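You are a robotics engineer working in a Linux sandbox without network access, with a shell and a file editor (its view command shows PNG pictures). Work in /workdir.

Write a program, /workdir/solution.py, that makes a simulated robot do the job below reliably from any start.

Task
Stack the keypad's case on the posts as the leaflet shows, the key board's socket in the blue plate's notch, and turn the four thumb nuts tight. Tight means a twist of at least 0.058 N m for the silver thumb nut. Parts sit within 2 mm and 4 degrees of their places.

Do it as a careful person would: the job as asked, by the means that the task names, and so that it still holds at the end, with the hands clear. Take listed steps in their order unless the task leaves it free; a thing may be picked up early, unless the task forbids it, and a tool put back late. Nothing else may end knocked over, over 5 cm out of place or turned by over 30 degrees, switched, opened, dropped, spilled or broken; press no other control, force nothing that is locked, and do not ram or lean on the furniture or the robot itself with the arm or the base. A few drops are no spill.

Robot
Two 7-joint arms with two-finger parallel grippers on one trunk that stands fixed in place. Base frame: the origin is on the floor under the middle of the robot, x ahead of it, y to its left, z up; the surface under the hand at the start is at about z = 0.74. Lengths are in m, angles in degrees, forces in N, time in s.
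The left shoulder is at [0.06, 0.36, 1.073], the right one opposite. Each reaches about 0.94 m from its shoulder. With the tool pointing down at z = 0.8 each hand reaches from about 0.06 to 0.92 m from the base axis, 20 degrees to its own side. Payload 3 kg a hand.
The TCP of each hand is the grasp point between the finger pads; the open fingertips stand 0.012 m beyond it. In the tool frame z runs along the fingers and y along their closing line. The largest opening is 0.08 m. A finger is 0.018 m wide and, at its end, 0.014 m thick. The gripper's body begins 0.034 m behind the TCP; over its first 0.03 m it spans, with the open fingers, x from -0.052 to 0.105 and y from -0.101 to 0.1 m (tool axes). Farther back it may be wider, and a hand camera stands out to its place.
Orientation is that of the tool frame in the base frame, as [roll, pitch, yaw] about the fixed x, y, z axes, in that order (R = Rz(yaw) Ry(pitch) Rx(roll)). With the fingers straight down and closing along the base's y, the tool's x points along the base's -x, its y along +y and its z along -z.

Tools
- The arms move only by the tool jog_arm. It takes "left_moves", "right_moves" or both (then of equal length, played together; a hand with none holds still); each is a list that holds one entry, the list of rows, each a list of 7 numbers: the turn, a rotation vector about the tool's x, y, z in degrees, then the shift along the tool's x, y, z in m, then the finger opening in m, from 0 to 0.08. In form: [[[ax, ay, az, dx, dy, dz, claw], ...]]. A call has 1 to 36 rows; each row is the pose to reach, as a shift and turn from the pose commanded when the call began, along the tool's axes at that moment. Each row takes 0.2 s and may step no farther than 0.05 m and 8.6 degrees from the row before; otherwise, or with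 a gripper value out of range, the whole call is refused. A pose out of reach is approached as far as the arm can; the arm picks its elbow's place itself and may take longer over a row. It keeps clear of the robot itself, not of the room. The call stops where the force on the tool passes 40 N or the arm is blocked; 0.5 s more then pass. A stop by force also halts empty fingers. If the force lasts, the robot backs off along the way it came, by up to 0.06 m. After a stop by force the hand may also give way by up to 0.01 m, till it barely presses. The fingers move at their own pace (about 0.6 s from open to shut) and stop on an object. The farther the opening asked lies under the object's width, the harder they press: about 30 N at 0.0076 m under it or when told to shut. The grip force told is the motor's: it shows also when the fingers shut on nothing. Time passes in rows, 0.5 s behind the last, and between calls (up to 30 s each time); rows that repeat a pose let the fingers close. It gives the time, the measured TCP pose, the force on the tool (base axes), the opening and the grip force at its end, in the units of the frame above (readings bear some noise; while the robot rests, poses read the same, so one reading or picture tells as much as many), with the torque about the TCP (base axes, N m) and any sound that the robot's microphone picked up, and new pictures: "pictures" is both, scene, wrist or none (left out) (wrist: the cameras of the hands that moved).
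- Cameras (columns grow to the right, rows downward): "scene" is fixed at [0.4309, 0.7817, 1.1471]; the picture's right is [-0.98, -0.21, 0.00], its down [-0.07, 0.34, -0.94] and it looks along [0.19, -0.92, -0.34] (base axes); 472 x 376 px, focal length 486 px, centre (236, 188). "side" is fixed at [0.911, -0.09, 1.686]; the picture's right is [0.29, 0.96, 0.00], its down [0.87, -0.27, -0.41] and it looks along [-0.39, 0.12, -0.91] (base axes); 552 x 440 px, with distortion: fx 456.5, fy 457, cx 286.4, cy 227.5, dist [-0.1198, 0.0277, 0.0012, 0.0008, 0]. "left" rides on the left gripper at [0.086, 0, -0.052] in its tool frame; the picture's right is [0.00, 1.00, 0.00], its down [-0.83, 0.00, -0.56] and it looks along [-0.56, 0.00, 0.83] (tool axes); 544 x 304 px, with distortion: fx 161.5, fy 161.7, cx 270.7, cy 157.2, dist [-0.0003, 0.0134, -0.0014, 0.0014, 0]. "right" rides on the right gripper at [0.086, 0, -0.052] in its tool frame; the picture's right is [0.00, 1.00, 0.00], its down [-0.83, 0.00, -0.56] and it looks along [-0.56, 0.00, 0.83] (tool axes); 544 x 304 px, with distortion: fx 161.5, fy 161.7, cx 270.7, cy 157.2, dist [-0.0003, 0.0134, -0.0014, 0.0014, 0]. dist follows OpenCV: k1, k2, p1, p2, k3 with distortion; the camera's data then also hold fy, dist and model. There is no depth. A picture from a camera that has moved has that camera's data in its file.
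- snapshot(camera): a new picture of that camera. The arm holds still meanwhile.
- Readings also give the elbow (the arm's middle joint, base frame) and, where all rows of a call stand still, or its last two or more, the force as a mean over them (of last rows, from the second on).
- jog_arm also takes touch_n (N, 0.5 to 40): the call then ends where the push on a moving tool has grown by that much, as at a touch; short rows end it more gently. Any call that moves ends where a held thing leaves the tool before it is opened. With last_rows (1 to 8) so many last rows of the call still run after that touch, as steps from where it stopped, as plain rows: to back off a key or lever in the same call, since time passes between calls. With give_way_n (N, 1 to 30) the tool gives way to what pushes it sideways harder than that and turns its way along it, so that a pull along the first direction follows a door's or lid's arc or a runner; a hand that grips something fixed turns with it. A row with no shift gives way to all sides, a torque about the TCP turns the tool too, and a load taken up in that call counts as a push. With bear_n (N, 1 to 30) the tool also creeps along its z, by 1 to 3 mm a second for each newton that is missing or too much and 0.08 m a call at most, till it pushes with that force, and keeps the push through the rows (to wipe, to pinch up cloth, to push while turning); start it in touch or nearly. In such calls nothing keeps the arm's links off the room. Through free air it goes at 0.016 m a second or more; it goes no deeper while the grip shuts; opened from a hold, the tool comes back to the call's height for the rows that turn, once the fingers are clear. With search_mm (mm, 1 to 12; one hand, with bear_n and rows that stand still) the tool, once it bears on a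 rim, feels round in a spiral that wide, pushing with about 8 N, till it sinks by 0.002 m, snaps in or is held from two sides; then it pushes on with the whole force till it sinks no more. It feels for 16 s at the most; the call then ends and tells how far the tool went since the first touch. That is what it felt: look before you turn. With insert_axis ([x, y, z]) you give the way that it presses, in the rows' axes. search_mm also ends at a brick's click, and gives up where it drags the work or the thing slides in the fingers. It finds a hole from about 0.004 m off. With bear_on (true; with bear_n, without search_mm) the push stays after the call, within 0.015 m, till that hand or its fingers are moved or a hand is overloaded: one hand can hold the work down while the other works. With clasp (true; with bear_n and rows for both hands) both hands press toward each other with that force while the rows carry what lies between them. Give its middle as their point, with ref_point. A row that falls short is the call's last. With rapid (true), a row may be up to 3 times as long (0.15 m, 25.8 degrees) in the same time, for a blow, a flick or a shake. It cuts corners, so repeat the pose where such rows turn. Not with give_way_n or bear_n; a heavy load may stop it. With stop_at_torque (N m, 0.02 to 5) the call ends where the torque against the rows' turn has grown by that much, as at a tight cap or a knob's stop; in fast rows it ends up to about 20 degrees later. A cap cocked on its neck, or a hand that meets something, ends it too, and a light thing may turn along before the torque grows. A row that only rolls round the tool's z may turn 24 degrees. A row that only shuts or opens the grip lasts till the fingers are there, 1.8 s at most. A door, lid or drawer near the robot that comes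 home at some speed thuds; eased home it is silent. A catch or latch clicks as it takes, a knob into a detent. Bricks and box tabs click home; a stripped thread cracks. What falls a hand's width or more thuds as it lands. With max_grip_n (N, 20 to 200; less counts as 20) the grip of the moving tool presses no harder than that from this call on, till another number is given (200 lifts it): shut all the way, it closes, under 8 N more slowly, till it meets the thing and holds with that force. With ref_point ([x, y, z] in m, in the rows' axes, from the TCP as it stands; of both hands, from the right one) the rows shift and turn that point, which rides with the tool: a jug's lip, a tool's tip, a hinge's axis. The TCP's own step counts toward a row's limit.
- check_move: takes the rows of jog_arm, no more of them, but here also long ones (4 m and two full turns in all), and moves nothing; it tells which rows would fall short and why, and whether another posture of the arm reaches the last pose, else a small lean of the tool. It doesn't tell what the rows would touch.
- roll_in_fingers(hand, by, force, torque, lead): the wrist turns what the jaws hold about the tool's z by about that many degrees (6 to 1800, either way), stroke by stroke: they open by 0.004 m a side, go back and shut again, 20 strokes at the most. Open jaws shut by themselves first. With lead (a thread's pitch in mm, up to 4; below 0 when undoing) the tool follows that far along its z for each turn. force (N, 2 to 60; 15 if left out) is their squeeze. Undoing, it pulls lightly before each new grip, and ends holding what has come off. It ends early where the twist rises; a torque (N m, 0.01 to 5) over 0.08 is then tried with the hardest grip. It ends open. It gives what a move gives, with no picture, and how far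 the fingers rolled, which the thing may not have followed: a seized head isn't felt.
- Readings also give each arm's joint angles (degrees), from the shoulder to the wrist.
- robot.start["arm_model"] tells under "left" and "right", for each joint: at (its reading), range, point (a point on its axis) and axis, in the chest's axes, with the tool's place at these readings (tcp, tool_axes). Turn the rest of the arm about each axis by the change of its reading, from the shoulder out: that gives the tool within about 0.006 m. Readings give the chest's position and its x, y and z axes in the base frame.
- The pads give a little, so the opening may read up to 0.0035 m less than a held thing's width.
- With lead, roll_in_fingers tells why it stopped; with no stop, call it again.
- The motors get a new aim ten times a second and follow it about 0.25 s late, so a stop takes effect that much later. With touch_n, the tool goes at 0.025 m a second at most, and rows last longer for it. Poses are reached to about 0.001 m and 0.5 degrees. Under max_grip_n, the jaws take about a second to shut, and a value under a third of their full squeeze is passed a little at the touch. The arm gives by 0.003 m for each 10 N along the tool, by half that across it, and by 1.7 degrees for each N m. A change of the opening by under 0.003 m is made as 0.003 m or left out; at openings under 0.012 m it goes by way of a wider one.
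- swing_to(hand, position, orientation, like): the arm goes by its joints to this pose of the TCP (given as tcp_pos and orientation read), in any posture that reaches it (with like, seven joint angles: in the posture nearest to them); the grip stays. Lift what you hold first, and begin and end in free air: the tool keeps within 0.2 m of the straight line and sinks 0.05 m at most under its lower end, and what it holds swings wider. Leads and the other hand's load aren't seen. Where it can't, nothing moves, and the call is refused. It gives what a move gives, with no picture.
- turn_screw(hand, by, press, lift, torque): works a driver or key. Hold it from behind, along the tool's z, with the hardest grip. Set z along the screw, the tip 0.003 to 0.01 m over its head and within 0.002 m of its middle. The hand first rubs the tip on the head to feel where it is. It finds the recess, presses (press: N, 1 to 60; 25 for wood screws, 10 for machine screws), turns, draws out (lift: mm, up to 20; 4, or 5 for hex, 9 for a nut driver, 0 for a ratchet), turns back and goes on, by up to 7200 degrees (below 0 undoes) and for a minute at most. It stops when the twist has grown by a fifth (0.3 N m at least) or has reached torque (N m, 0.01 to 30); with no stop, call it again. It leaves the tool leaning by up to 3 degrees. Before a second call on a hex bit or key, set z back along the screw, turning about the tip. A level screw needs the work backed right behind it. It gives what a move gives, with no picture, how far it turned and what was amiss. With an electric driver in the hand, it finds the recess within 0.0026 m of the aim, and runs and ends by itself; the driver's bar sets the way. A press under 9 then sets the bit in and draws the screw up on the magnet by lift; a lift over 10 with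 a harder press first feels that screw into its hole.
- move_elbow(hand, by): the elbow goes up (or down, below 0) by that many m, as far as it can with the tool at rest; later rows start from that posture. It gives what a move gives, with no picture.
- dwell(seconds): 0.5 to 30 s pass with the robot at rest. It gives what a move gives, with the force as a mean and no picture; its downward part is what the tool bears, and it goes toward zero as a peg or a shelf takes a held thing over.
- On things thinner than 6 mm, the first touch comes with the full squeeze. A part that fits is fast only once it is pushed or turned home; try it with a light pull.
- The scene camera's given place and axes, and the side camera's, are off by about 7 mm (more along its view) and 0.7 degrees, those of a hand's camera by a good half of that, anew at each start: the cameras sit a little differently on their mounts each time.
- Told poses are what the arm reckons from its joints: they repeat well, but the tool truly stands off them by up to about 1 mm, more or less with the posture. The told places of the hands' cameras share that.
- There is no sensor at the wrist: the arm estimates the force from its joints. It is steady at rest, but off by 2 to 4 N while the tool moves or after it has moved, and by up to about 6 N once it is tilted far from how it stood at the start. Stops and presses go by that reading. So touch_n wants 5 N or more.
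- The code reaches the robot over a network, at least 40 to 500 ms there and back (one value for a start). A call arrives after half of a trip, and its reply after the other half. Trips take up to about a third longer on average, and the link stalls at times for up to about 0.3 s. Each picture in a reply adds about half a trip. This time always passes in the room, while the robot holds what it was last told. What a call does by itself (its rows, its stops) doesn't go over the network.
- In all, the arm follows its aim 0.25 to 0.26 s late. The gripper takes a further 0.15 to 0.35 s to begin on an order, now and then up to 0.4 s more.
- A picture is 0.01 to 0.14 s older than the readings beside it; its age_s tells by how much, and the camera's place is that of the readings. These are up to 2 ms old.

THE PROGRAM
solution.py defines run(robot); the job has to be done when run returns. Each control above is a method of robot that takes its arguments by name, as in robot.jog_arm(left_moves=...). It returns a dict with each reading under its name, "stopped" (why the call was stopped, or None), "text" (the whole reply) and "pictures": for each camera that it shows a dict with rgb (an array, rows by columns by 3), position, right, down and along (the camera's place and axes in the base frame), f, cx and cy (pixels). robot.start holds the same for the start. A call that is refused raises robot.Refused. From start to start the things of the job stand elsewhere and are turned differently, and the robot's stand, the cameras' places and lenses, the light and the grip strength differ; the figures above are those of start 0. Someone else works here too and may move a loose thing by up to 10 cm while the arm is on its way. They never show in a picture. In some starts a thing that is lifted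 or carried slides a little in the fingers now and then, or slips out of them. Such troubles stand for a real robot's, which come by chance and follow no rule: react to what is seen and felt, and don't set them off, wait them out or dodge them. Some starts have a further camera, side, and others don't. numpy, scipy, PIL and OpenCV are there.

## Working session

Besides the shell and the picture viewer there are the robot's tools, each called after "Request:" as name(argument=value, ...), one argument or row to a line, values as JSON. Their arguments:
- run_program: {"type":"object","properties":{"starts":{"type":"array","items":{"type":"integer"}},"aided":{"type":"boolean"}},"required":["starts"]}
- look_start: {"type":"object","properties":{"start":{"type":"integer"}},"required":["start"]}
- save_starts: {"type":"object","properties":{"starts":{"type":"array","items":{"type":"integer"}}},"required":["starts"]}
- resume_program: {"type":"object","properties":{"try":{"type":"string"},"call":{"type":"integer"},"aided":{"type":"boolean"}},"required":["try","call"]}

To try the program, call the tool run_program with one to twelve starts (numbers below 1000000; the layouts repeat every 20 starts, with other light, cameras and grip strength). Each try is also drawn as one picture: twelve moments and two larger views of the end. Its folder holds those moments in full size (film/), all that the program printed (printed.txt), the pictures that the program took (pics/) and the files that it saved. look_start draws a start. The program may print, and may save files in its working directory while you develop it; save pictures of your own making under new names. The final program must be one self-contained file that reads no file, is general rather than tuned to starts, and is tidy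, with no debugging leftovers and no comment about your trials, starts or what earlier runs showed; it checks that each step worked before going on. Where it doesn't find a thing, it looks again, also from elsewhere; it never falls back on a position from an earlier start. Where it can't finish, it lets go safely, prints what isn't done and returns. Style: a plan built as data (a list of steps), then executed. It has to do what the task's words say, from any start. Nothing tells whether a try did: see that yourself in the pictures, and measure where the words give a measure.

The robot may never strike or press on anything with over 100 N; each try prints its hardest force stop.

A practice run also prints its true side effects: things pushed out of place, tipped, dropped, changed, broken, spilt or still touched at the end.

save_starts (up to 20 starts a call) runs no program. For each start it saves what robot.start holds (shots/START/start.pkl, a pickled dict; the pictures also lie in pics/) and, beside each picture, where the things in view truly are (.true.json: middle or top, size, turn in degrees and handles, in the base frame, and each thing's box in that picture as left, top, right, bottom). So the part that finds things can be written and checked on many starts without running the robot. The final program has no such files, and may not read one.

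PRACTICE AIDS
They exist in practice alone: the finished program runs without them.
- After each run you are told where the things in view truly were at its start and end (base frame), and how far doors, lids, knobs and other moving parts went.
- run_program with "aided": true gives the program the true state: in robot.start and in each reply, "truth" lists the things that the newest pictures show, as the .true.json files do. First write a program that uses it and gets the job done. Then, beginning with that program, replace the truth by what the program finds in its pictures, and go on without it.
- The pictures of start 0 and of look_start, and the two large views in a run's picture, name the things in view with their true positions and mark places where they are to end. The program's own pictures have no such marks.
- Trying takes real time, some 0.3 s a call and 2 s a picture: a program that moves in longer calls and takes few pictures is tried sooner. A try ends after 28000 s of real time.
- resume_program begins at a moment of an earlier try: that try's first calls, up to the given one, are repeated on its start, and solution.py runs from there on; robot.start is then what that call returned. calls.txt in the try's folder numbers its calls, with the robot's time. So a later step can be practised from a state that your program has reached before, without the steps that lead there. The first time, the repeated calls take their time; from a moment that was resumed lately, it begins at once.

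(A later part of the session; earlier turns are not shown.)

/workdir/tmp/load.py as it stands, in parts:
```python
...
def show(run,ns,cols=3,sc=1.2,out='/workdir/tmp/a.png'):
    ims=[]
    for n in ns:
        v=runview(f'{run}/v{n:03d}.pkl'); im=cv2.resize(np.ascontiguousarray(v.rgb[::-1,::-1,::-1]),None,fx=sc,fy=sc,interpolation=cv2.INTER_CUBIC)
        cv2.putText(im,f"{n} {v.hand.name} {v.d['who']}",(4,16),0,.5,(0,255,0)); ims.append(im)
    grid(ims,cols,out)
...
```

Request:
run_program(
  starts=[120,122,123,124,126,127,128,131,133,134,135,136],
  aided=true,
)

```text
start 120: the program ran to its end; ended at 2394 s after 858 calls; force stops 0; side effects: none; picture: runs/039_start120/film.png
truly, at the start (base frame, m): purple case plate middle [0.668, 0.231, 0.758], turned -90.0 degrees; blue case plate middle [0.752, -0.231, 0.758], turned -90.0 degrees; white key board middle [0.752, 0.089, 0.768], turned -90.0 degrees; teal case plate middle [0.584, -0.231, 0.758], turned -90.0 degrees; green case plate middle [0.752, 0.231, 0.758], turned -90.0 degrees; yellow case plate middle [0.752, -0.089, 0.758], turned -90.0 degrees; orange case plate middle [0.584, 0.231, 0.758], turned -90.0 degrees; red case plate middle [0.668, -0.231, 0.758], turned -90.0 degrees; grey foam pad middle [0.584, 0.104, 0.758], turned -90.0 degrees; silver thumb nut middle [0.668, 0.082, 0.756], turned 19.0 degrees; silver thumb nut middle [0.62, -0.027, 0.756], turned -92.0 degrees; silver thumb nut middle [0.617, -0.097, 0.756], turned -152.0 degrees; silver thumb nut middle [0.728, 0.006, 0.756], turned 136.0 degrees; brass bottom plate middle [0.668, 0.0, 0.767], turned -90.0 degrees; black kit board middle [0.668, 0.0, 0.749], turned -90.0 degrees
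truly, at the end (base frame, m): purple case plate middle [0.668, -0.001, 0.758], turned -90.0 degrees; blue case plate middle [0.669, -0.001, 0.76], turned -90.0 degrees; white key board middle [0.669, -0.001, 0.772], turned -90.0 degrees; teal case plate middle [0.669, -0.001, 0.765], turned -90.0 degrees; green case plate middle [0.668, -0.001, 0.768], turned -90.0 degrees; yellow case plate middle [0.669, 0.0, 0.77], turned -90.0 degrees; orange case plate middle [0.668, -0.001, 0.773], turned -90.0 degrees; red case plate middle [0.668, 0.0, 0.776], turned -90.0 degrees; grey foam pad middle [0.669, 0.0, 0.758], turned -89.0 degrees; silver thumb nut middle [0.649, -0.05, 0.784], turned 172.0 degrees; silver thumb nut middle [0.648, 0.048, 0.784], turned -37.0 degrees; silver thumb nut middle [0.688, 0.048, 0.785], turned -163.0 degrees; silver thumb nut middle [0.689, -0.05, 0.785], turned 124.0 degrees; green cable middle [0.538, 0.635, 0.743]; green plug middle [0.634, 0.585, 0.745], turned -90.0 degrees; green plug middle [0.634, 0.685, 0.745], turned -90.0 degrees
Trouble, trying to stack the purple plate: the left hand did not arrive: stopped in row 5 (left hand): the held thing left the tool; the commanded pos
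Trouble, trying to stack the purple plate: test drop of the purple plate
Trouble, trying to stack the foam pad: test drop of the foam pad
Trouble, trying to stack the blue plate: the right hand did not arrive: stopped in row 2 (right hand): the held thing left the tool; the commanded pos
Trouble, trying to stack the key board: test drop of the key board
Trouble, trying to put on nut 1 and turn it tight: test drop of the thumb nut
Trouble, trying to put on nut 3 and turn it tight: test drop of the thumb nut
Trouble, trying to put on nut 3 and turn it tight: test drop of the thumb nut
Done: the case is stacked and its four nuts are tight.

start 122: the program ran to its end; ended at 2029 s after 698 calls; force stops 0; side effects: none; picture: runs/039_start122/film.png
truly, at the start (base frame, m): purple case plate middle [0.718, 0.181, 0.758], turned -90.0 degrees; blue case plate middle [0.802, -0.281, 0.758], turned -90.0 degrees; white key board middle [0.802, 0.039, 0.768], turned -90.0 degrees; teal case plate middle [0.634, -0.281, 0.758], turned -90.0 degrees; green case plate middle [0.802, 0.181, 0.758], turned -90.0 degrees; yellow case plate middle [0.802, -0.139, 0.758], turned -90.0 degrees; orange case plate middle [0.634, 0.181, 0.758], turned -90.0 degrees; red case plate middle [0.718, -0.281, 0.758], turned -90.0 degrees; grey foam pad middle [0.634, 0.054, 0.758], turned -90.0 degrees; silver thumb nut middle [0.724, 0.036, 0.756], turned -88.0 degrees; silver thumb nut middle [0.652, -0.006, 0.756], turned -110.0 degrees; silver thumb nut middle [0.611, -0.013, 0.756], turned 68.0 degrees; silver thumb nut middle [0.679, -0.168, 0.756], turned 130.0 degrees; green plug middle [0.684, 0.535, 0.745], turned -90.0 degrees; brass bottom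 plate middle [0.718, -0.05, 0.767], turned -90.0 degrees; black kit board middle [0.718, -0.05, 0.749], turned -90.0 degrees
truly, at the end (base frame, m): purple case plate middle [0.718, -0.051, 0.758], turned -90.0 degrees; blue case plate middle [0.718, -0.05, 0.76], turned -90.0 degrees; white key board middle [0.718, -0.05, 0.772], turned -90.0 degrees; teal case plate middle [0.718, -0.05, 0.765], turned -90.0 degrees; green case plate middle [0.718, -0.05, 0.768], turned -90.0 degrees; yellow case plate middle [0.718, -0.05, 0.771], turned -90.0 degrees; orange case plate middle [0.718, -0.05, 0.774], turned -90.0 degrees; red case plate middle [0.717, -0.05, 0.776], turned -90.0 degrees; grey foam pad middle [0.718, -0.05, 0.758], turned -91.0 degrees; silver thumb nut middle [0.698, -0.099, 0.784], turned 134.0 degrees; silver thumb nut middle [0.738, -0.099, 0.785], turned -97.0 degrees; silver thumb nut middle [0.698, -0.001, 0.784], turned 32.0 degrees; silver thumb nut middle [0.738, -0.001, 0.785], turned 141.0 degrees; green cable middle [0.588, 0.585, 0.743]
Trouble, trying to stack the foam pad: test drop of the foam pad
Trouble, trying to stack the yellow plate: test drop of the yellow plate
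Trouble, trying to stack the red plate: test drop of the red plate
Trouble, trying to put on nut 3 and turn it tight: test drop of the thumb nut
Done: the case is stacked and its four nuts are tight.

start 123: the program ran to its end; ended at 2502 s after 930 calls; force stops 0; side effects: none; picture: runs/039_start123/film.png
truly, at the start (base frame, m): purple case plate middle [0.718, 0.331, 0.758], turned -90.0 degrees; blue case plate middle [0.802, -0.131, 0.758], turned -90.0 degrees; white key board middle [0.758, 0.214, 0.765], turned 178.0 degrees; teal case plate middle [0.634, -0.131, 0.758], turned -90.0 degrees; green case plate middle [0.802, 0.331, 0.758], turned -90.0 degrees; yellow case plate middle [0.802, 0.011, 0.758], turned -90.0 degrees; orange case plate middle [0.634, 0.331, 0.758], turned -90.0 degrees; red case plate middle [0.718, -0.131, 0.758], turned -90.0 degrees; grey foam pad middle [0.634, 0.204, 0.758], turned -90.0 degrees; silver thumb nut middle [0.67, 0.186, 0.756], turned -101.0 degrees; silver thumb nut middle [0.658, 0.07, 0.756], turned -111.0 degrees; silver thumb nut middle [0.672, -0.008, 0.756], turned 100.0 degrees; silver thumb nut middle [0.586, 0.219, 0.748], turned 85.0 degrees; brass bottom plate middle [0.718, 0.1, 0.767], turned -90.0 degrees; black kit board middle [0.718, 0.1, 0.749], turned -90.0 degrees
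truly, at the end (base frame, m): purple case plate middle [0.718, 0.1, 0.758], turned -90.0 degrees; blue case plate middle [0.719, 0.1, 0.76], turned -90.0 degrees; white key board middle [0.719, 0.1, 0.772], turned -90.0 degrees; teal case plate middle [0.719, 0.1, 0.765], turned -90.0 degrees; green case plate middle [0.718, 0.1, 0.768], turned -90.0 degrees; yellow case plate middle [0.718, 0.1, 0.771], turned -90.0 degrees; orange case plate middle [0.718, 0.1, 0.774], turned -90.0 degrees; red case plate middle [0.719, 0.099, 0.777], turned -90.0 degrees; grey foam pad middle [0.718, 0.1, 0.758], turned -89.0 degrees; silver thumb nut middle [0.738, 0.051, 0.785], turned -156.0 degrees; silver thumb nut middle [0.698, 0.149, 0.785], turned -131.0 degrees; silver thumb nut middle [0.738, 0.149, 0.785], turned 56.0 degrees; silver thumb nut middle [0.698, 0.051, 0.784], turned 177.0 degrees; green cable middle [0.588, 0.735, 0.743]; green plug middle [0.684, 0.685, 0.745], turned -90.0 degrees
Trouble, trying to stack the foam pad: test drop of the foam pad
Trouble, trying to stack the teal plate: test drop of the teal plate
Trouble, trying to stack the green plate: test drop of the green plate
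Trouble, trying to stack the yellow plate: test drop of the yellow plate
Trouble, trying to put on nut 2 and turn it tight: test drop of the thumb nut
Trouble, trying to put on nut 3 and turn it tight: test drop of the thumb nut
Trouble, trying to put on nut 4 and turn it tight: test drop of the thumb nut
Done: the case is stacked and its four nuts are tight.

start 124: the program ran to its end; ended at 2033 s after 743 calls; force stops 1, the hardest at 40 N; side effects: none; picture: runs/039_start124/film.png
truly, at the start (base frame, m): purple case plate middle [0.718, 0.131, 0.758], turned -90.0 degrees; blue case plate middle [0.802, -0.331, 0.758], turned -90.0 degrees; white key board middle [0.802, -0.011, 0.768], turned -90.0 degrees; teal case plate middle [0.634, -0.331, 0.758], turned -90.0 degrees; green case plate middle [0.802, 0.131, 0.758], turned -90.0 degrees; yellow case plate middle [0.802, -0.189, 0.758], turned -90.0 degrees; orange case plate middle [0.634, 0.131, 0.758], turned -90.0 degrees; red case plate middle [0.718, -0.331, 0.758], turned -90.0 degrees; grey foam pad middle [0.634, 0.004, 0.758], turned -90.0 degrees; silver thumb nut middle [0.614, -0.107, 0.756], turned -38.0 degrees; silver thumb nut middle [0.703, -0.001, 0.756], turned 172.0 degrees; silver thumb nut middle [0.624, -0.18, 0.756], turned -112.0 degrees; silver thumb nut middle [0.711, -0.197, 0.756], turned 169.0 degrees; green plug middle [0.684, 0.485, 0.745], turned -90.0 degrees; brass bottom plate middle [0.718, -0.1, 0.767], turned -90.0 degrees; black kit board middle [0.718, -0.1, 0.749], turned -90.0 degrees
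truly, at the end (base frame, m): purple case plate middle [0.717, -0.1, 0.758], turned -90.0 degrees; blue case plate middle [0.717, -0.1, 0.76], turned -90.0 degrees; white key board middle [0.718, -0.1, 0.772], turned -90.0 degrees; teal case plate middle [0.717, -0.1, 0.765], turned -90.0 degrees; green case plate middle [0.718, -0.1, 0.768], turned -90.0 degrees; yellow case plate middle [0.717, -0.1, 0.77], turned -90.0 degrees; orange case plate middle [0.717, -0.1, 0.773], turned -90.0 degrees; red case plate middle [0.717, -0.1, 0.776], turned -90.0 degrees; grey foam pad middle [0.716, -0.1, 0.758], turned -90.0 degrees; silver thumb nut middle [0.737, -0.15, 0.785], turned -121.0 degrees; silver thumb nut middle [0.697, -0.15, 0.784], turned 2.0 degrees; silver thumb nut middle [0.697, -0.052, 0.784], turned 21.0 degrees; silver thumb nut middle [0.737, -0.052, 0.785], turned 12.0 degrees; green cable middle [0.588, 0.535, 0.743]; green plug middle [0.684, 0.485, 0.745], turned -90.0 degrees
Trouble, trying to get the left hand ready: the left hand did not arrive: stopped in row 1 (left hand): the force on the tool passed its limit at 40 N
Trouble, trying to stack the foam pad: test drop of the foam pad
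Trouble, trying to stack the key board: the key board does not go onto the posts
Trouble, trying to stack the key board: test drop of the key board
Trouble, trying to put on nut 1 and turn it tight: test drop of the thumb nut
Trouble, trying to put on nut 4 and turn it tight: test drop of the thumb nut
Done: the case is stacked and its four nuts are tight.

start 126: the program ran to its end; ended at 2071 s after 680 calls; force stops 0; side effects: none; picture: runs/039_start126/film.png
truly, at the start (base frame, m): purple case plate middle [0.568, 0.231, 0.758], turned -90.0 degrees; blue case plate middle [0.652, -0.231, 0.758], turned -90.0 degrees; white key board middle [0.652, 0.089, 0.768], turned -90.0 degrees; teal case plate middle [0.484, -0.231, 0.758], turned -90.0 degrees; green case plate middle [0.652, 0.231, 0.758], turned -90.0 degrees; yellow case plate middle [0.652, -0.089, 0.758], turned -90.0 degrees; orange case plate middle [0.484, 0.231, 0.758], turned -90.0 degrees; red case plate middle [0.568, -0.231, 0.758], turned -90.0 degrees; grey foam pad middle [0.484, 0.104, 0.758], turned -90.0 degrees; silver thumb nut middle [0.512, -0.046, 0.756], turned 77.0 degrees; silver thumb nut middle [0.545, 0.089, 0.756], turned 13.0 degrees; silver thumb nut middle [0.546, -0.133, 0.756], turned -85.0 degrees; silver thumb nut middle [0.553, -0.098, 0.756], turned 18.0 degrees; leaflet middle [0.823, -0.057, 0.873], turned -96.0 degrees; brass bottom plate middle [0.568, 0.0, 0.767], turned -90.0 degrees; black kit board middle [0.568, 0.0, 0.749], turned -90.0 degrees
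truly, at the end (base frame, m): purple case plate middle [0.568, 0.0, 0.758], turned -90.0 degrees; blue case plate middle [0.568, 0.0, 0.76], turned -90.0 degrees; white key board middle [0.568, 0.0, 0.772], turned -90.0 degrees; teal case plate middle [0.568, 0.0, 0.765], turned -90.0 degrees; green case plate middle [0.568, 0.0, 0.768], turned -90.0 degrees; yellow case plate middle [0.568, 0.0, 0.77], turned -90.0 degrees; orange case plate middle [0.568, 0.0, 0.773], turned -90.0 degrees; red case plate middle [0.568, 0.0, 0.776], turned -90.0 degrees; grey foam pad middle [0.568, -0.002, 0.758], turned -89.0 degrees; silver thumb nut middle [0.548, 0.049, 0.784], turned 170.0 degrees; silver thumb nut middle [0.588, 0.049, 0.785], turned -65.0 degrees; silver thumb nut middle [0.588, -0.049, 0.785], turned -164.0 degrees; silver thumb nut middle [0.548, -0.049, 0.784], turned -150.0 degrees; green cable middle [0.438, 0.635, 0.743]; green plug middle [0.534, 0.685, 0.745], turned -90.0 degrees; second keyboard half middle [0.648, 0.637, 0.761], turned -90.0 degrees
Trouble, trying to stack the foam pad: test drop of the foam pad
Trouble, trying to stack the foam pad: the fingers closed to 22.8 mm at the foam pad
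Trouble, trying to stack the key board: test drop of the key board
Trouble, trying to stack the green plate: test drop of the green plate
Trouble, trying to stack the orange plate: test drop of the orange plate
Done: the case is stacked and its four nuts are tight.

start 127: the program ran to its end; ended at 1802 s after 678 calls; force stops 0; side effects: none; picture: runs/039_start127/film.png
truly, at the start (base frame, m): purple case plate middle [0.618, 0.231, 0.758], turned -90.0 degrees; blue case plate middle [0.702, -0.231, 0.758], turned -90.0 degrees; white key board middle [0.702, 0.089, 0.768], turned -90.0 degrees; teal case plate middle [0.534, -0.231, 0.758], turned -90.0 degrees; green case plate middle [0.702, 0.231, 0.758], turned -90.0 degrees; yellow case plate middle [0.702, -0.089, 0.758], turned -90.0 degrees; orange case plate middle [0.534, 0.231, 0.758], turned -90.0 degrees; red case plate middle [0.618, -0.231, 0.758], turned -90.0 degrees; grey foam pad middle [0.534, 0.104, 0.758], turned -90.0 degrees; silver thumb nut middle [0.588, 0.096, 0.756], turned -9.0 degrees; silver thumb nut middle [0.534, -0.028, 0.756], turned -90.0 degrees; silver thumb nut middle [0.642, 0.099, 0.756], turned 87.0 degrees; silver thumb nut middle [0.619, -0.101, 0.756], turned -70.0 degrees; brass bottom plate middle [0.618, 0.0, 0.767], turned -90.0 degrees; black kit board middle [0.618, 0.0, 0.749], turned -90.0 degrees
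truly, at the end (base frame, m): purple case plate middle [0.618, 0.0, 0.758], turned -90.0 degrees; blue case plate middle [0.618, -0.001, 0.76], turned -90.0 degrees; white key board middle [0.618, 0.0, 0.772], turned -90.0 degrees; teal case plate middle [0.618, 0.0, 0.765], turned -90.0 degrees; green case plate middle [0.618, 0.0, 0.768], turned -90.0 degrees; yellow case plate middle [0.618, 0.0, 0.771], turned -90.0 degrees; orange case plate middle [0.618, 0.0, 0.774], turned -90.0 degrees; red case plate middle [0.618, 0.0, 0.777], turned -90.0 degrees; grey foam pad middle [0.619, -0.001, 0.758], turned -90.0 degrees; silver thumb nut middle [0.638, 0.049, 0.785], turned 12.0 degrees; silver thumb nut middle [0.598, -0.049, 0.785], turned 88.0 degrees; silver thumb nut middle [0.598, 0.049, 0.785], turned 51.0 degrees; silver thumb nut middle [0.638, -0.049, 0.785], turned -29.0 degrees; green cable middle [0.488, 0.635, 0.743]; second keyboard half middle [0.698, 0.637, 0.761], turned -90.0 degrees
Trouble, trying to stack the foam pad: test drop of the foam pad
Trouble, trying to stack the key board: test drop of the key board
Trouble, trying to stack the green plate: test drop of the green plate
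Trouble, trying to put on nut 4 and turn it tight: test drop of the thumb nut
Done: the case is stacked and its four nuts are tight.

start 128: the program ran to its end; ended at 403 s after 118 calls; force stops 0; side effects: none; picture: runs/039_start128/film.png
truly, at the start (base frame, m): purple case plate middle [0.668, 0.231, 0.758], turned -90.0 degrees; blue case plate middle [0.752, -0.231, 0.758], turned -90.0 degrees; white key board middle [0.706, 0.118, 0.765], turned 6.0 degrees; teal case plate middle [0.584, -0.231, 0.758], turned -90.0 degrees; green case plate middle [0.752, 0.231, 0.758], turned -90.0 degrees; yellow case plate middle [0.752, -0.089, 0.758], turned -90.0 degrees; orange case plate middle [0.584, 0.231, 0.758], turned -90.0 degrees; red case plate middle [0.668, -0.231, 0.758], turned -90.0 degrees; grey foam pad middle [0.584, 0.104, 0.758], turned -90.0 degrees; silver thumb nut middle [0.584, 0.007, 0.756], turned 139.0 degrees; silver thumb nut middle [0.584, -0.028, 0.756], turned -90.0 degrees; silver thumb nut middle [0.63, -0.121, 0.756], turned -13.0 degrees; silver thumb nut middle [0.672, -0.116, 0.756], turned 11.0 degrees; brass bottom plate middle [0.668, 0.0, 0.767], turned -90.0 degrees; black kit board middle [0.668, 0.0, 0.749], turned -90.0 degrees
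truly, at the end (base frame, m): purple case plate middle [0.665, 0.128, 0.768], turned -88.0 degrees; blue case plate middle [0.752, -0.231, 0.758], turned -90.0 degrees; white key board middle [0.706, 0.118, 0.765], turned 6.0 degrees; teal case plate middle [0.584, -0.231, 0.758], turned -90.0 degrees; green case plate middle [0.752, 0.231, 0.758], turned -90.0 degrees; yellow case plate middle [0.752, -0.089, 0.758], turned -90.0 degrees; orange case plate middle [0.584, 0.231, 0.758], turned -90.0 degrees; red case plate middle [0.668, -0.231, 0.758], turned -90.0 degrees; grey foam pad middle [0.584, 0.104, 0.758], turned -90.0 degrees; silver thumb nut middle [0.584, 0.007, 0.756], turned 139.0 degrees; silver thumb nut middle [0.584, -0.028, 0.756], turned -90.0 degrees; silver thumb nut middle [0.63, -0.121, 0.756], turned -13.0 degrees; silver thumb nut middle [0.672, -0.116, 0.756], turned 11.0 degrees; brass bottom plate middle [0.668, 0.0, 0.767], turned -90.0 degrees; black kit board middle [0.668, 0.0, 0.749], turned -90.0 degrees; leaflet middle [0.937, 0.054, 0.873], turned -86.0 degrees
Trouble, trying to stack the purple plate: test drop of the purple plate
Trouble, trying to stack the purple plate: there is no clear grip on the purple plate
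Trouble, trying to stack the purple plate: there is no clear grip on the purple plate
Trouble, trying to stack the purple plate: there is no clear grip on the purple plate
Trouble, trying to stack the purple plate: there is no clear grip on the purple plate
Trouble, trying to stack the purple plate: there is no clear grip on the purple plate
Trouble, trying to stack the purple plate: there is no clear grip on the purple plate
Not done: stack the purple plate; stack the foam pad; stack the blue plate; stack the key board; stack the teal plate; stack the green plate; stack the yellow p

start 131: the program ran to its end; ended at 2190 s after 824 calls; force stops 0; side effects: none; picture: runs/039_start131/film.png
truly, at the start (base frame, m): purple case plate middle [0.718, 0.281, 0.758], turned -90.0 degrees; blue case plate middle [0.802, -0.181, 0.758], turned -90.0 degrees; white key board middle [0.802, 0.139, 0.768], turned -90.0 degrees; teal case plate middle [0.634, -0.181, 0.758], turned -90.0 degrees; green case plate middle [0.802, 0.281, 0.758], turned -90.0 degrees; yellow case plate middle [0.802, -0.039, 0.758], turned -90.0 degrees; orange case plate middle [0.634, 0.281, 0.758], turned -90.0 degrees; red case plate middle [0.718, -0.181, 0.758], turned -90.0 degrees; grey foam pad middle [0.634, 0.154, 0.758], turned -90.0 degrees; silver thumb nut middle [0.675, 0.137, 0.756], turned -47.0 degrees; silver thumb nut middle [0.634, 0.022, 0.756], turned -90.0 degrees; silver thumb nut middle [0.611, 0.096, 0.756], turned -179.0 degrees; silver thumb nut middle [0.664, -0.07, 0.756], turned 24.0 degrees; brass bottom plate middle [0.718, 0.05, 0.767], turned -90.0 degrees; black kit board middle [0.718, 0.05, 0.749], turned -90.0 degrees
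truly, at the end (base frame, m): purple case plate middle [0.718, 0.051, 0.758], turned -90.0 degrees; blue case plate middle [0.718, 0.051, 0.76], turned -90.0 degrees; white key board middle [0.718, 0.051, 0.772], turned -91.0 degrees; teal case plate middle [0.718, 0.051, 0.765], turned -91.0 degrees; green case plate middle [0.718, 0.05, 0.768], turned -90.0 degrees; yellow case plate middle [0.718, 0.051, 0.771], turned -90.0 degrees; orange case plate middle [0.718, 0.051, 0.773], turned -90.0 degrees; red case plate middle [0.718, 0.05, 0.776], turned -91.0 degrees; grey foam pad middle [0.716, 0.051, 0.758], turned -90.0 degrees; silver thumb nut middle [0.698, 0.1, 0.784], turned 102.0 degrees; silver thumb nut middle [0.697, 0.002, 0.784], turned -153.0 degrees; silver thumb nut middle [0.737, 0.001, 0.785], turned 176.0 degrees; silver thumb nut middle [0.738, 0.099, 0.785], turned -44.0 degrees; green cable middle [0.588, 0.685, 0.743]
Trouble, trying to stack the foam pad: test drop of the foam pad
Trouble, trying to stack the key board: test drop of the key board
Trouble, trying to stack the green plate: test drop of the green plate
Trouble, trying to stack the orange plate: test drop of the orange plate
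Trouble, trying to put on nut 4 and turn it tight: test drop of the thumb nut
Trouble, trying to put on nut 4 and turn it tight: test drop of the thumb nut
Trouble, trying to put on nut 4 and turn it tight: test drop of the thumb nut
Done: the case is stacked and its four nuts are tight.

start 133: the program ran to its end; ended at 1816 s after 630 calls; force stops 0; side effects: none; picture: runs/039_start133/film.png
truly, at the start (base frame, m): purple case plate middle [0.618, 0.181, 0.758], turned -90.0 degrees; blue case plate middle [0.702, -0.281, 0.758], turned -90.0 degrees; white key board middle [0.702, 0.039, 0.768], turned -90.0 degrees; teal case plate middle [0.534, -0.281, 0.758], turned -90.0 degrees; green case plate middle [0.702, 0.181, 0.758], turned -90.0 degrees; yellow case plate middle [0.702, -0.139, 0.758], turned -90.0 degrees; orange case plate middle [0.534, 0.181, 0.758], turned -90.0 degrees; red case plate middle [0.618, -0.281, 0.758], turned -90.0 degrees; grey foam pad middle [0.534, 0.054, 0.758], turned -90.0 degrees; silver thumb nut middle [0.576, 0.049, 0.756], turned 82.0 degrees; silver thumb nut middle [0.52, -0.006, 0.756], turned 41.0 degrees; silver thumb nut middle [0.626, -0.161, 0.756], turned -115.0 degrees; silver thumb nut middle [0.566, -0.129, 0.756], turned 94.0 degrees; brass bottom plate middle [0.618, -0.05, 0.767], turned -90.0 degrees; green plug middle [0.584, 0.535, 0.745], turned -90.0 degrees; black kit board middle [0.618, -0.05, 0.749], turned -90.0 degrees
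truly, at the end (base frame, m): purple case plate middle [0.618, -0.051, 0.758], turned -90.0 degrees; blue case plate middle [0.618, -0.051, 0.76], turned -90.0 degrees; white key board middle [0.618, -0.051, 0.772], turned -90.0 degrees; teal case plate middle [0.618, -0.05, 0.765], turned -90.0 degrees; green case plate middle [0.618, -0.05, 0.767], turned -90.0 degrees; yellow case plate middle [0.618, -0.051, 0.77], turned -90.0 degrees; orange case plate middle [0.618, -0.051, 0.773], turned -90.0 degrees; red case plate middle [0.618, -0.05, 0.776], turned -90.0 degrees; grey foam pad middle [0.616, -0.05, 0.758], turned -90.0 degrees; silver thumb nut middle [0.598, -0.001, 0.784], turned -22.0 degrees; silver thumb nut middle [0.638, -0.099, 0.785], turned -38.0 degrees; silver thumb nut middle [0.638, -0.001, 0.785], turned -153.0 degrees; silver thumb nut middle [0.598, -0.099, 0.784], turned -70.0 degrees; green cable middle [0.488, 0.585, 0.743]; green plug middle [0.584, 0.535, 0.745], turned -90.0 degrees; second keyboard half middle [0.698, 0.587, 0.761], turned -90.0 degrees
Trouble, trying to stack the foam pad: the fingers closed to 23.1 mm at the foam pad
Trouble, trying to stack the foam pad: test drop of the foam pad
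Trouble, trying to stack the key board: test drop of the key board
Done: the case is stacked and its four nuts are tight.

start 134: the program ran to its end; ended at 2140 s after 840 calls; force stops 0; side effects: none; picture: runs/039_start134/film.png
truly, at the start (base frame, m): purple case plate middle [0.518, 0.181, 0.758], turned -90.0 degrees; blue case plate middle [0.602, -0.281, 0.758], turned -90.0 degrees; white key board middle [0.611, 0.009, 0.767], turned 66.0 degrees; teal case plate middle [0.434, -0.281, 0.758], turned -90.0 degrees; green case plate middle [0.602, 0.181, 0.758], turned -90.0 degrees; yellow case plate middle [0.602, -0.139, 0.758], turned -90.0 degrees; orange case plate middle [0.434, 0.181, 0.758], turned -90.0 degrees; red case plate middle [0.518, -0.281, 0.758], turned -90.0 degrees; grey foam pad middle [0.434, 0.054, 0.758], turned -90.0 degrees; silver thumb nut middle [0.49, 0.059, 0.756], turned 59.0 degrees; silver thumb nut middle [0.434, -0.078, 0.756], turned -90.0 degrees; silver thumb nut middle [0.505, -0.186, 0.756], turned 152.0 degrees; silver thumb nut middle [0.52, -0.138, 0.756], turned -1.0 degrees; brass bottom plate middle [0.518, -0.05, 0.767], turned -90.0 degrees; black kit board middle [0.518, -0.05, 0.749], turned -90.0 degrees; leaflet middle [0.784, -0.025, 0.873], turned -91.0 degrees
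truly, at the end (base frame, m): purple case plate middle [0.518, -0.049, 0.758], turned -90.0 degrees; blue case plate middle [0.519, -0.049, 0.76], turned -90.0 degrees; white key board middle [0.518, -0.05, 0.772], turned -90.0 degrees; teal case plate middle [0.519, -0.05, 0.765], turned -90.0 degrees; green case plate middle [0.519, -0.05, 0.768], turned -90.0 degrees; yellow case plate middle [0.518, -0.05, 0.771], turned -90.0 degrees; orange case plate middle [0.518, -0.05, 0.774], turned -90.0 degrees; red case plate middle [0.519, -0.05, 0.776], turned -90.0 degrees; grey foam pad middle [0.519, -0.049, 0.758], turned -90.0 degrees; silver thumb nut middle [0.539, -0.001, 0.785], turned 81.0 degrees; silver thumb nut middle [0.498, -0.099, 0.784], turned 90.0 degrees; silver thumb nut middle [0.538, -0.099, 0.785], turned -176.0 degrees; silver thumb nut middle [0.499, -0.001, 0.784], turned -62.0 degrees; green cable middle [0.388, 0.585, 0.743]; second keyboard half middle [0.598, 0.587, 0.761], turned -90.0 degrees; main keyboard half middle [0.598, 0.747, 0.761], turned -90.0 degrees
Trouble, trying to stack the key board: test drop of the key board
Trouble, trying to stack the teal plate: test drop of the teal plate
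Trouble, trying to put on nut 1 and turn it tight: test drop of the thumb nut
Trouble, trying to put on nut 1 and turn it tight: test drop of the thumb nut
Trouble, trying to put on nut 2 and turn it tight: test drop of the thumb nut
Done: the case is stacked and its four nuts are tight.

start 135: the program ran to its end; ended at 2216 s after 873 calls; force stops 0; side effects: none; picture: runs/039_start135/film.png
truly, at the start (base frame, m): purple case plate middle [0.718, 0.281, 0.758], turned -90.0 degrees; blue case plate middle [0.802, -0.181, 0.758], turned -90.0 degrees; white key board middle [0.802, 0.139, 0.768], turned -90.0 degrees; teal case plate middle [0.634, -0.181, 0.758], turned -90.0 degrees; green case plate middle [0.802, 0.281, 0.758], turned -90.0 degrees; yellow case plate middle [0.802, -0.039, 0.758], turned -90.0 degrees; orange case plate middle [0.634, 0.281, 0.758], turned -90.0 degrees; red case plate middle [0.718, -0.181, 0.758], turned -90.0 degrees; grey foam pad middle [0.634, 0.154, 0.758], turned -90.0 degrees; silver thumb nut middle [0.623, 0.084, 0.756], turned 144.0 degrees; silver thumb nut middle [0.634, 0.022, 0.756], turned -90.0 degrees; silver thumb nut middle [0.663, -0.037, 0.756], turned -54.0 degrees; silver thumb nut middle [0.657, -0.097, 0.756], turned -41.0 degrees; green plug middle [0.684, 0.635, 0.745], turned -90.0 degrees; brass bottom plate middle [0.718, 0.05, 0.767], turned -90.0 degrees; black kit board middle [0.718, 0.05, 0.749], turned -90.0 degrees
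truly, at the end (base frame, m): purple case plate middle [0.718, 0.05, 0.758], turned -90.0 degrees; blue case plate middle [0.718, 0.05, 0.76], turned -90.0 degrees; white key board middle [0.718, 0.05, 0.772], turned -90.0 degrees; teal case plate middle [0.718, 0.05, 0.765], turned -90.0 degrees; green case plate middle [0.718, 0.05, 0.768], turned -90.0 degrees; yellow case plate middle [0.718, 0.05, 0.771], turned -90.0 degrees; orange case plate middle [0.718, 0.05, 0.774], turned -90.0 degrees; red case plate middle [0.718, 0.05, 0.777], turned -90.0 degrees; grey foam pad middle [0.719, 0.05, 0.758], turned -90.0 degrees; silver thumb nut middle [0.738, 0.099, 0.785], turned 56.0 degrees; silver thumb nut middle [0.698, 0.001, 0.784], turned -150.0 degrees; silver thumb nut middle [0.698, 0.099, 0.784], turned -35.0 degrees; silver thumb nut middle [0.738, 0.001, 0.785], turned -14.0 degrees; green cable middle [0.588, 0.685, 0.743]
Trouble, trying to stack the purple plate: test drop of the purple plate
Trouble, trying to stack the foam pad: test drop of the foam pad
Trouble, trying to stack the key board: test drop of the key board
Trouble, trying to stack the teal plate: test drop of the teal plate
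Trouble, trying to stack the yellow plate: test drop of the yellow plate
Trouble, trying to stack the orange plate: test drop of the orange plate
Trouble, trying to put on nut 2 and turn it tight: test drop of the thumb nut
Trouble, trying to put on nut 3 and turn it tight: test drop of the thumb nut
Trouble, trying to put on nut 3 and turn it tight: test drop of the thumb nut
Done: the case is stacked and its four nuts are tight.

start 136: the program ran to its end; ended at 2417 s after 854 calls; force stops 0; side effects: none; picture: runs/039_start136/film.png
truly, at the start (base frame, m): purple case plate middle [0.618, 0.231, 0.758], turned -90.0 degrees; blue case plate middle [0.702, -0.231, 0.758], turned -90.0 degrees; white key board middle [0.702, 0.089, 0.768], turned -90.0 degrees; teal case plate middle [0.534, -0.231, 0.758], turned -90.0 degrees; green case plate middle [0.702, 0.231, 0.758], turned -90.0 degrees; yellow case plate middle [0.702, -0.089, 0.758], turned -90.0 degrees; orange case plate middle [0.534, 0.231, 0.758], turned -90.0 degrees; red case plate middle [0.618, -0.231, 0.758], turned -90.0 degrees; grey foam pad middle [0.534, 0.104, 0.758], turned -90.0 degrees; silver thumb nut middle [0.513, 0.04, 0.756], turned 61.0 degrees; silver thumb nut middle [0.545, -0.005, 0.756], turned 5.0 degrees; silver thumb nut middle [0.556, -0.07, 0.756], turned -136.0 degrees; silver thumb nut middle [0.644, -0.131, 0.756], turned -62.0 degrees; brass bottom plate middle [0.618, 0.0, 0.767], turned -90.0 degrees; black kit board middle [0.618, 0.0, 0.749], turned -90.0 degrees; leaflet middle [0.875, 0.024, 0.873], turned -85.0 degrees
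truly, at the end (base frame, m): purple case plate middle [0.618, 0.0, 0.758], turned -90.0 degrees; blue case plate middle [0.618, -0.001, 0.76], turned -90.0 degrees; white key board middle [0.618, -0.001, 0.772], turned -90.0 degrees; teal case plate middle [0.618, 0.0, 0.765], turned -90.0 degrees; green case plate middle [0.618, -0.001, 0.768], turned -90.0 degrees; yellow case plate middle [0.618, -0.001, 0.771], turned -90.0 degrees; orange case plate middle [0.618, 0.0, 0.774], turned -90.0 degrees; red case plate middle [0.618, 0.0, 0.777], turned -90.0 degrees; grey foam pad middle [0.619, -0.001, 0.758], turned -89.0 degrees; silver thumb nut middle [0.638, -0.049, 0.785], turned -28.0 degrees; silver thumb nut middle [0.598, 0.048, 0.785], turned -44.0 degrees; silver thumb nut middle [0.598, -0.05, 0.784], turned 153.0 degrees; silver thumb nut middle [0.638, 0.049, 0.785], turned -140.0 degrees
Trouble, trying to stack the foam pad: test drop of the foam pad
Trouble, trying to stack the blue plate: test drop of the blue plate
Trouble, trying to stack the key board: test drop of the key board
Trouble, trying to stack the teal plate: test drop of the teal plate
Trouble, trying to stack the green plate: test drop of the green plate
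Trouble, trying to stack the orange plate: test drop of the orange plate
Trouble, trying to stack the red plate: test drop of the red plate
Trouble, trying to put on nut 1 and turn it tight: test drop of the thumb nut
Trouble, trying to put on nut 1 and turn it tight: test drop of the thumb nut
Trouble, trying to put on nut 1 and turn it tight: test drop of the thumb nut
Done: the case is stacked and its four nuts are tight.
```

```bash
cd /workdir; f() { grep -v "\] fit \| roll \|rate_nut\|seat_case\|recognise red" runs/039_start$1/log.txt | cut -c1-260 | grep -m1 -B$3 -A$4 "$2"; echo; }; f 124 "passed its limit" 6 6; f 124 "does not go onto" 26 2; f 126 "closed to" 4 5; f 133 "closed to" 4 4;  f 128 "DROP" 2 10; head -16 runs/039_start124/calls.txt | tr '\n' ';'
```

```text
[24s cpu8 v2]   stopped: stopped in row 1 (left hand): the force on the tool passed its limit at 40 N (the readings are from after the stop); the commanded pose is now the measured one
Trouble, trying to get the left hand ready: the left hand did not arrive: stopped in row 1 (left hand): the force on the tool passed its limit at 40 N (the readings are from after the stop); the commanded pose is now the measured one
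[32s cpu8 v2] touch left 757.4 expected 756.0
[35s cpu8 v2] touch left 756.5 expected 756.0
[38s cpu8 v2] touch left 756.2 expected 756.0
[57s cpu8 v7] calibrate left [ 1.92  2.97 -5.57] [-0.03  0.17 -0.25]
[57s cpu8 v7] elbow left [10.6, 51.3, 9.9, 77.6, -9.9, 51.9, -159.0] [0.3499, 0.2909, 1.207] None

[333s cpu40 v47] settle blue plate True stack [717.6  -98.18 750.1 ] yaw 0.2 tilt 0.0 true [718. -99. 761.] 0.0 0
[338s cpu40 v49] recognise key board [801.39  -9.77 757.15] yaw 0.2 tilt 0.3 true [802. -11. 768.] 0.0 0
[338s cpu40 v49] mark_evidence 2.7
[348s cpu41 v50] pick key board right width 55.4 at [801.39  -9.71 756.95] yaw 0.2 tilt 0.0 pinch [ 0.    0.   17.96] yaw 0 lean [ -0. -24.] goal [717.6  -98.18 763.1 ] yaw 0.2 tilt 0.0
[355s cpu41 v51] see_load held [ 8.41  1.25 16.06] [  -3.38 -157.02   -0.03] -> [716.45 -97.04 803.1 ] yaw 2.5 tilt 1.3 true [719. -99. 814.] 0.0 0
[359s cpu41 v51] feel short 20.8 z 802.0 F [-1.  -1.1  0.7]
[360s cpu41 v52] see_load held [ 8.22 -0.23 15.39] [  -0.1  -155.7     0.69] -> [ 717.65 -100.53  792.33] yaw -1.9 tilt 1.8 true [ 720. -101.  802.] -2.0 1
[363s cpu41 v52] feel short 22.4 z 802.9 F [-0.3 -2.3  0.8]
[364s cpu41 v53] see_load held [ 8.22 -0.23 15.39] [  -0.1  -155.7     0.69] -> [717.34 -98.15 791.79] yaw 0.0 tilt 0.3 true [720. -98. 802.] 0.0 1
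[367s cpu41 v53] feel short 22.1 z 802.6 F [-1.1 -1.8  0.8]
[368s cpu41 v54] see_load held [ 9.43 -2.38 14.72] [  -0.67 -156.25    2.97] -> [ 716.6  -101.6   792.04] yaw 1.0 tilt 1.4 true [ 720. -100.  802.] 0.0 1
[371s cpu41 v54] feel short 23.5 z 803.7 F [-2.5 -1.7 -0.3]
[372s cpu42 v55] see_load held [ 9.43 -2.38 14.72] [  -0.67 -156.25    2.97] -> [717.02 -99.15 791.35] yaw 0.2 tilt 0.4 true [721. -97. 801.] -1.0 2
[375s cpu42 v55] feel short 23.5 z 803.7 F [-2.  -0.3 -0.1]
[376s cpu42 v56] see_load held [ 9.43 -2.38 14.72] [  -0.67 -156.25    2.97] -> [716.62 -98.81 792.06] yaw 0.2 tilt 0.6 true [720. -97. 802.] -1.0 2
[379s cpu42 v56] feel short 23.2 z 803.5 F [-1.  -2.3  0.2]
[380s cpu42 v57] see_load held [ 9.43 -2.38 14.72] [  -0.67 -156.25    2.97] -> [717.7  -98.84 792.15] yaw 0.4 tilt 0.4 true [721. -97. 802.] -1.0 2
[384s cpu42 v57] feel short 23.5 z 803.8 F [-1.3  0.   0.5]
[385s cpu42 v58] see_load held [ 9.43 -2.38 14.72] [  -0.67 -156.25    2.97] -> [716.66 -99.41 791.54] yaw -0.2 tilt 0.3 true [721. -97. 802.] -1.0 2
[388s cpu42 v58] feel short 23.5 z 803.8 F [-0.6  0.9  2.3]
[389s cpu42 v59] see_load held [ 9.43 -2.38 14.72] [  -0.67 -156.25    2.97] -> [717.07 -99.81 791.54] yaw -0.1 tilt 0.3 true [721. -98. 802.] -1.0 2
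[392s cpu42 v59] feel short 23.2 z 803.5 F [ 0.5 -1.6  0.1]
[393s cpu42 v60] see_load held [ 9.43 -2.38 14.72] [  -0.67 -156.25    2.97] -> [717.42 -98.55 792.85] yaw 0.1 tilt 0.4 true [721. -97. 803.] -1.0 2
[396s cpu42 v60] feel short 23.5 z 803.8 F [-2.2  0.4  0.9]
[397s cpu43 v61] see_load held [ 9.43 -2.38 14.72] [  -0.67 -156.25    2.97] -> [717.9  -99.13 792.03] yaw -0.2 tilt 0.1 true [722. -97. 802.] -1.0 2
[400s cpu43 v61] feel short 23.3 z 803.6 F [-0.2 -0.4  1.2]
Trouble, trying to stack the key board: the key board does not go onto the posts
[408s cpu43 v61] feel short 2.8 z 776.0 F [-1.3 -1.1  2.7]
[417s cpu43 v63] recognise key board [805.01  -7.48 756.64] yaw -0.3 tilt 0.9 true [805.  -9. 768.] 0.0 0

Trouble, trying to stack the foam pad: test drop of the foam pad
[256s cpu27 v35] recognise foam pad [526.23 126.82 757.97] yaw -0.1 tilt 10.4 true [526. 127. 758.] -1.0 13
[266s cpu30 v37] recognise foam pad [526.39 126.83 757.37] yaw 0.3 tilt 12.6 true [526. 127. 758.] -1.0 13
[274s cpu32 v38]   stopped: stopped in row 3 (left hand): the held thing left the tool; the commanded pose is now the measured one
Trouble, trying to stack the foam pad: the fingers closed to 22.8 mm at the foam pad
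[288s cpu32 v40] recognise foam pad [526.22 126.61 751.69] yaw -1.5 tilt 1.2 true [527. 127. 751.] -1.0 0
[300s cpu37 v42] recognise foam pad [526.1  126.71 750.83] yaw -1.5 tilt 0.6 true [527. 127. 751.] -1.0 0
[309s cpu39 v43]   stopped: stopped in row 2 (left hand): the held thing left the tool; the commanded pose is now the measured one
[311s cpu39 v43] pick foam pad left width 22.6 at [526.28 126.66 750.59] yaw -1.5 tilt 0.6 pinch [ 0.   8.  12.6] yaw -92 lean [0. 0.] goal [567.49  -1.06 760.4 ] yaw -0.4 tilt 0.0
[329s cpu40 v45] recognise foam pad [567.39  -1.2  757.11] yaw -0.4 tilt 0.4 true [568.  -1. 758.] 0.0 0

[203s cpu32 v30] touch left 758.6 expected 758.3
[203s cpu32 v30] settle purple plate True stack [616.98 -50.7  749.2 ] yaw 0.1 tilt 0.0 true [618. -51. 758.] 0.0 0
[216s cpu33 v32] recognise foam pad [534.05  54.92 756.67] yaw 0.4 tilt 0.5 true [534.  54. 758.] 0.0 0
[223s cpu33 v33]   stopped: stopped in row 4 (right hand): the held thing left the tool; the commanded pose is now the measured one
Trouble, trying to stack the foam pad: the fingers closed to 23.1 mm at the foam pad
[240s cpu34 v35] recognise foam pad [533.26  54.66 756.83] yaw 0.6 tilt 0.9 true [534.  55. 758.] 0.0 0
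[253s cpu35 v37] recognise foam pad [534.45  55.84 756.88] yaw 0.6 tilt 0.5 true [534.  55. 758.] 0.0 0
[259s cpu35 v38]   stopped: stopped in row 3 (right hand): the held thing left the tool; the commanded pose is now the measured one
[260s cpu35 v38] pick foam pad right width 22.4 at [534.54  55.96 756.81] yaw 0.6 tilt 0.6 pinch [ 0.  16.  10.2] yaw 90 lean [-0.  0.] goal [618.28 -49.28 761.9 ] yaw 0.4 tilt 0.0

[159s cpu29 v26] recognise purple plate [667.42 230.75 756.93] yaw 0.4 tilt 0.3 true [668. 231. 758.] 0.0 0
[166s cpu29 v27] pick purple plate left width 52.8 at [667.37 230.81 756.99] yaw 0.3 tilt 0.2 pinch [0. 0. 9.] yaw -89 lean [-0. -0.] goal [667.61   0.52 759.4 ] yaw 0.4 tilt 0.0
[171s cpu29 v27] DROP purple plate [667.1  128.31 796.59] yaw 0.2 tilt 0.2
Trouble, trying to stack the purple plate: test drop of the purple plate
[186s cpu30 v29] recognise purple plate [665.89 128.24 766.13] yaw 2.0 tilt 36.9 true [665. 128. 768.] 2.0 38
[222s cpu109 v31] recognise purple plate [666.09 128.25 765.69] yaw 1.9 tilt 36.5 true [665. 128. 768.] 2.0 38
Trouble, trying to stack the purple plate: there is no clear grip on the purple plate
[258s cpu229 v33] recognise purple plate [665.99 128.32 765.88] yaw 1.9 tilt 36.5 true [665. 128. 768.] 2.0 38
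Trouble, trying to stack the purple plate: there is no clear grip on the purple plate
[294s cpu354 v35] recognise purple plate [665.97 128.23 765.72] yaw 2.0 tilt 36.5 true [665. 128. 768.] 2.0 38
Trouble, trying to stack the purple plate: there is no clear grip on the purple plate
[330s cpu495 v37] recognise purple plate [666.06 128.18 765.82] yaw 1.9 tilt 36.5 true [665. 128. 768.] 2.0 38
Trouble, trying to stack the purple plate: there is no clear grip on the purple plate

1 1.6 s jog_arm;2 1.8 s snapshot;3 3.5 s jog_arm;4 3.7 s snapshot;5 14.6 s jog_arm;6 18.5 s jog_arm;7 19.9 s jog_arm;8 22.6 s jog_arm;9 23.9 s jog_arm;10 25.4 s jog_arm;11 26.5 s jog_arm;12 28.0 s jog_arm;13 30.6 s jog_arm;14 31.7 s jog_arm;15 33.7 s jog_arm;16 34.7 s jog_arm;
```

```bash
cd /workdir && export OMP_NUM_THREADS=1; ls runs/039_start128 runs/039_start128/pics | head -20; python3 - <<'EOF'
import sys; sys.path.insert(0,'/workdir/tmp')
from load import *
import glob
f=sorted(glob.glob('/workdir/runs/039_start128/**/v*.pkl',recursive=True)); print(len(f), f[-1])
import os
show(os.path.dirname(f[-1]),[28,29,30,31],2,1.5)
EOF
```

```text
runs/039_start128:
calls.txt
film
film.png
log.txt
pics
printed.txt
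solution.py
v001.pkl
v002.pkl
v003.pkl
v004.pkl
v005.pkl
v006.pkl
v007.pkl
v008.pkl
v009.pkl
v010.pkl
v011.pkl
v012.pkl
41 /workdir/runs/039_start128/v041.pkl
```

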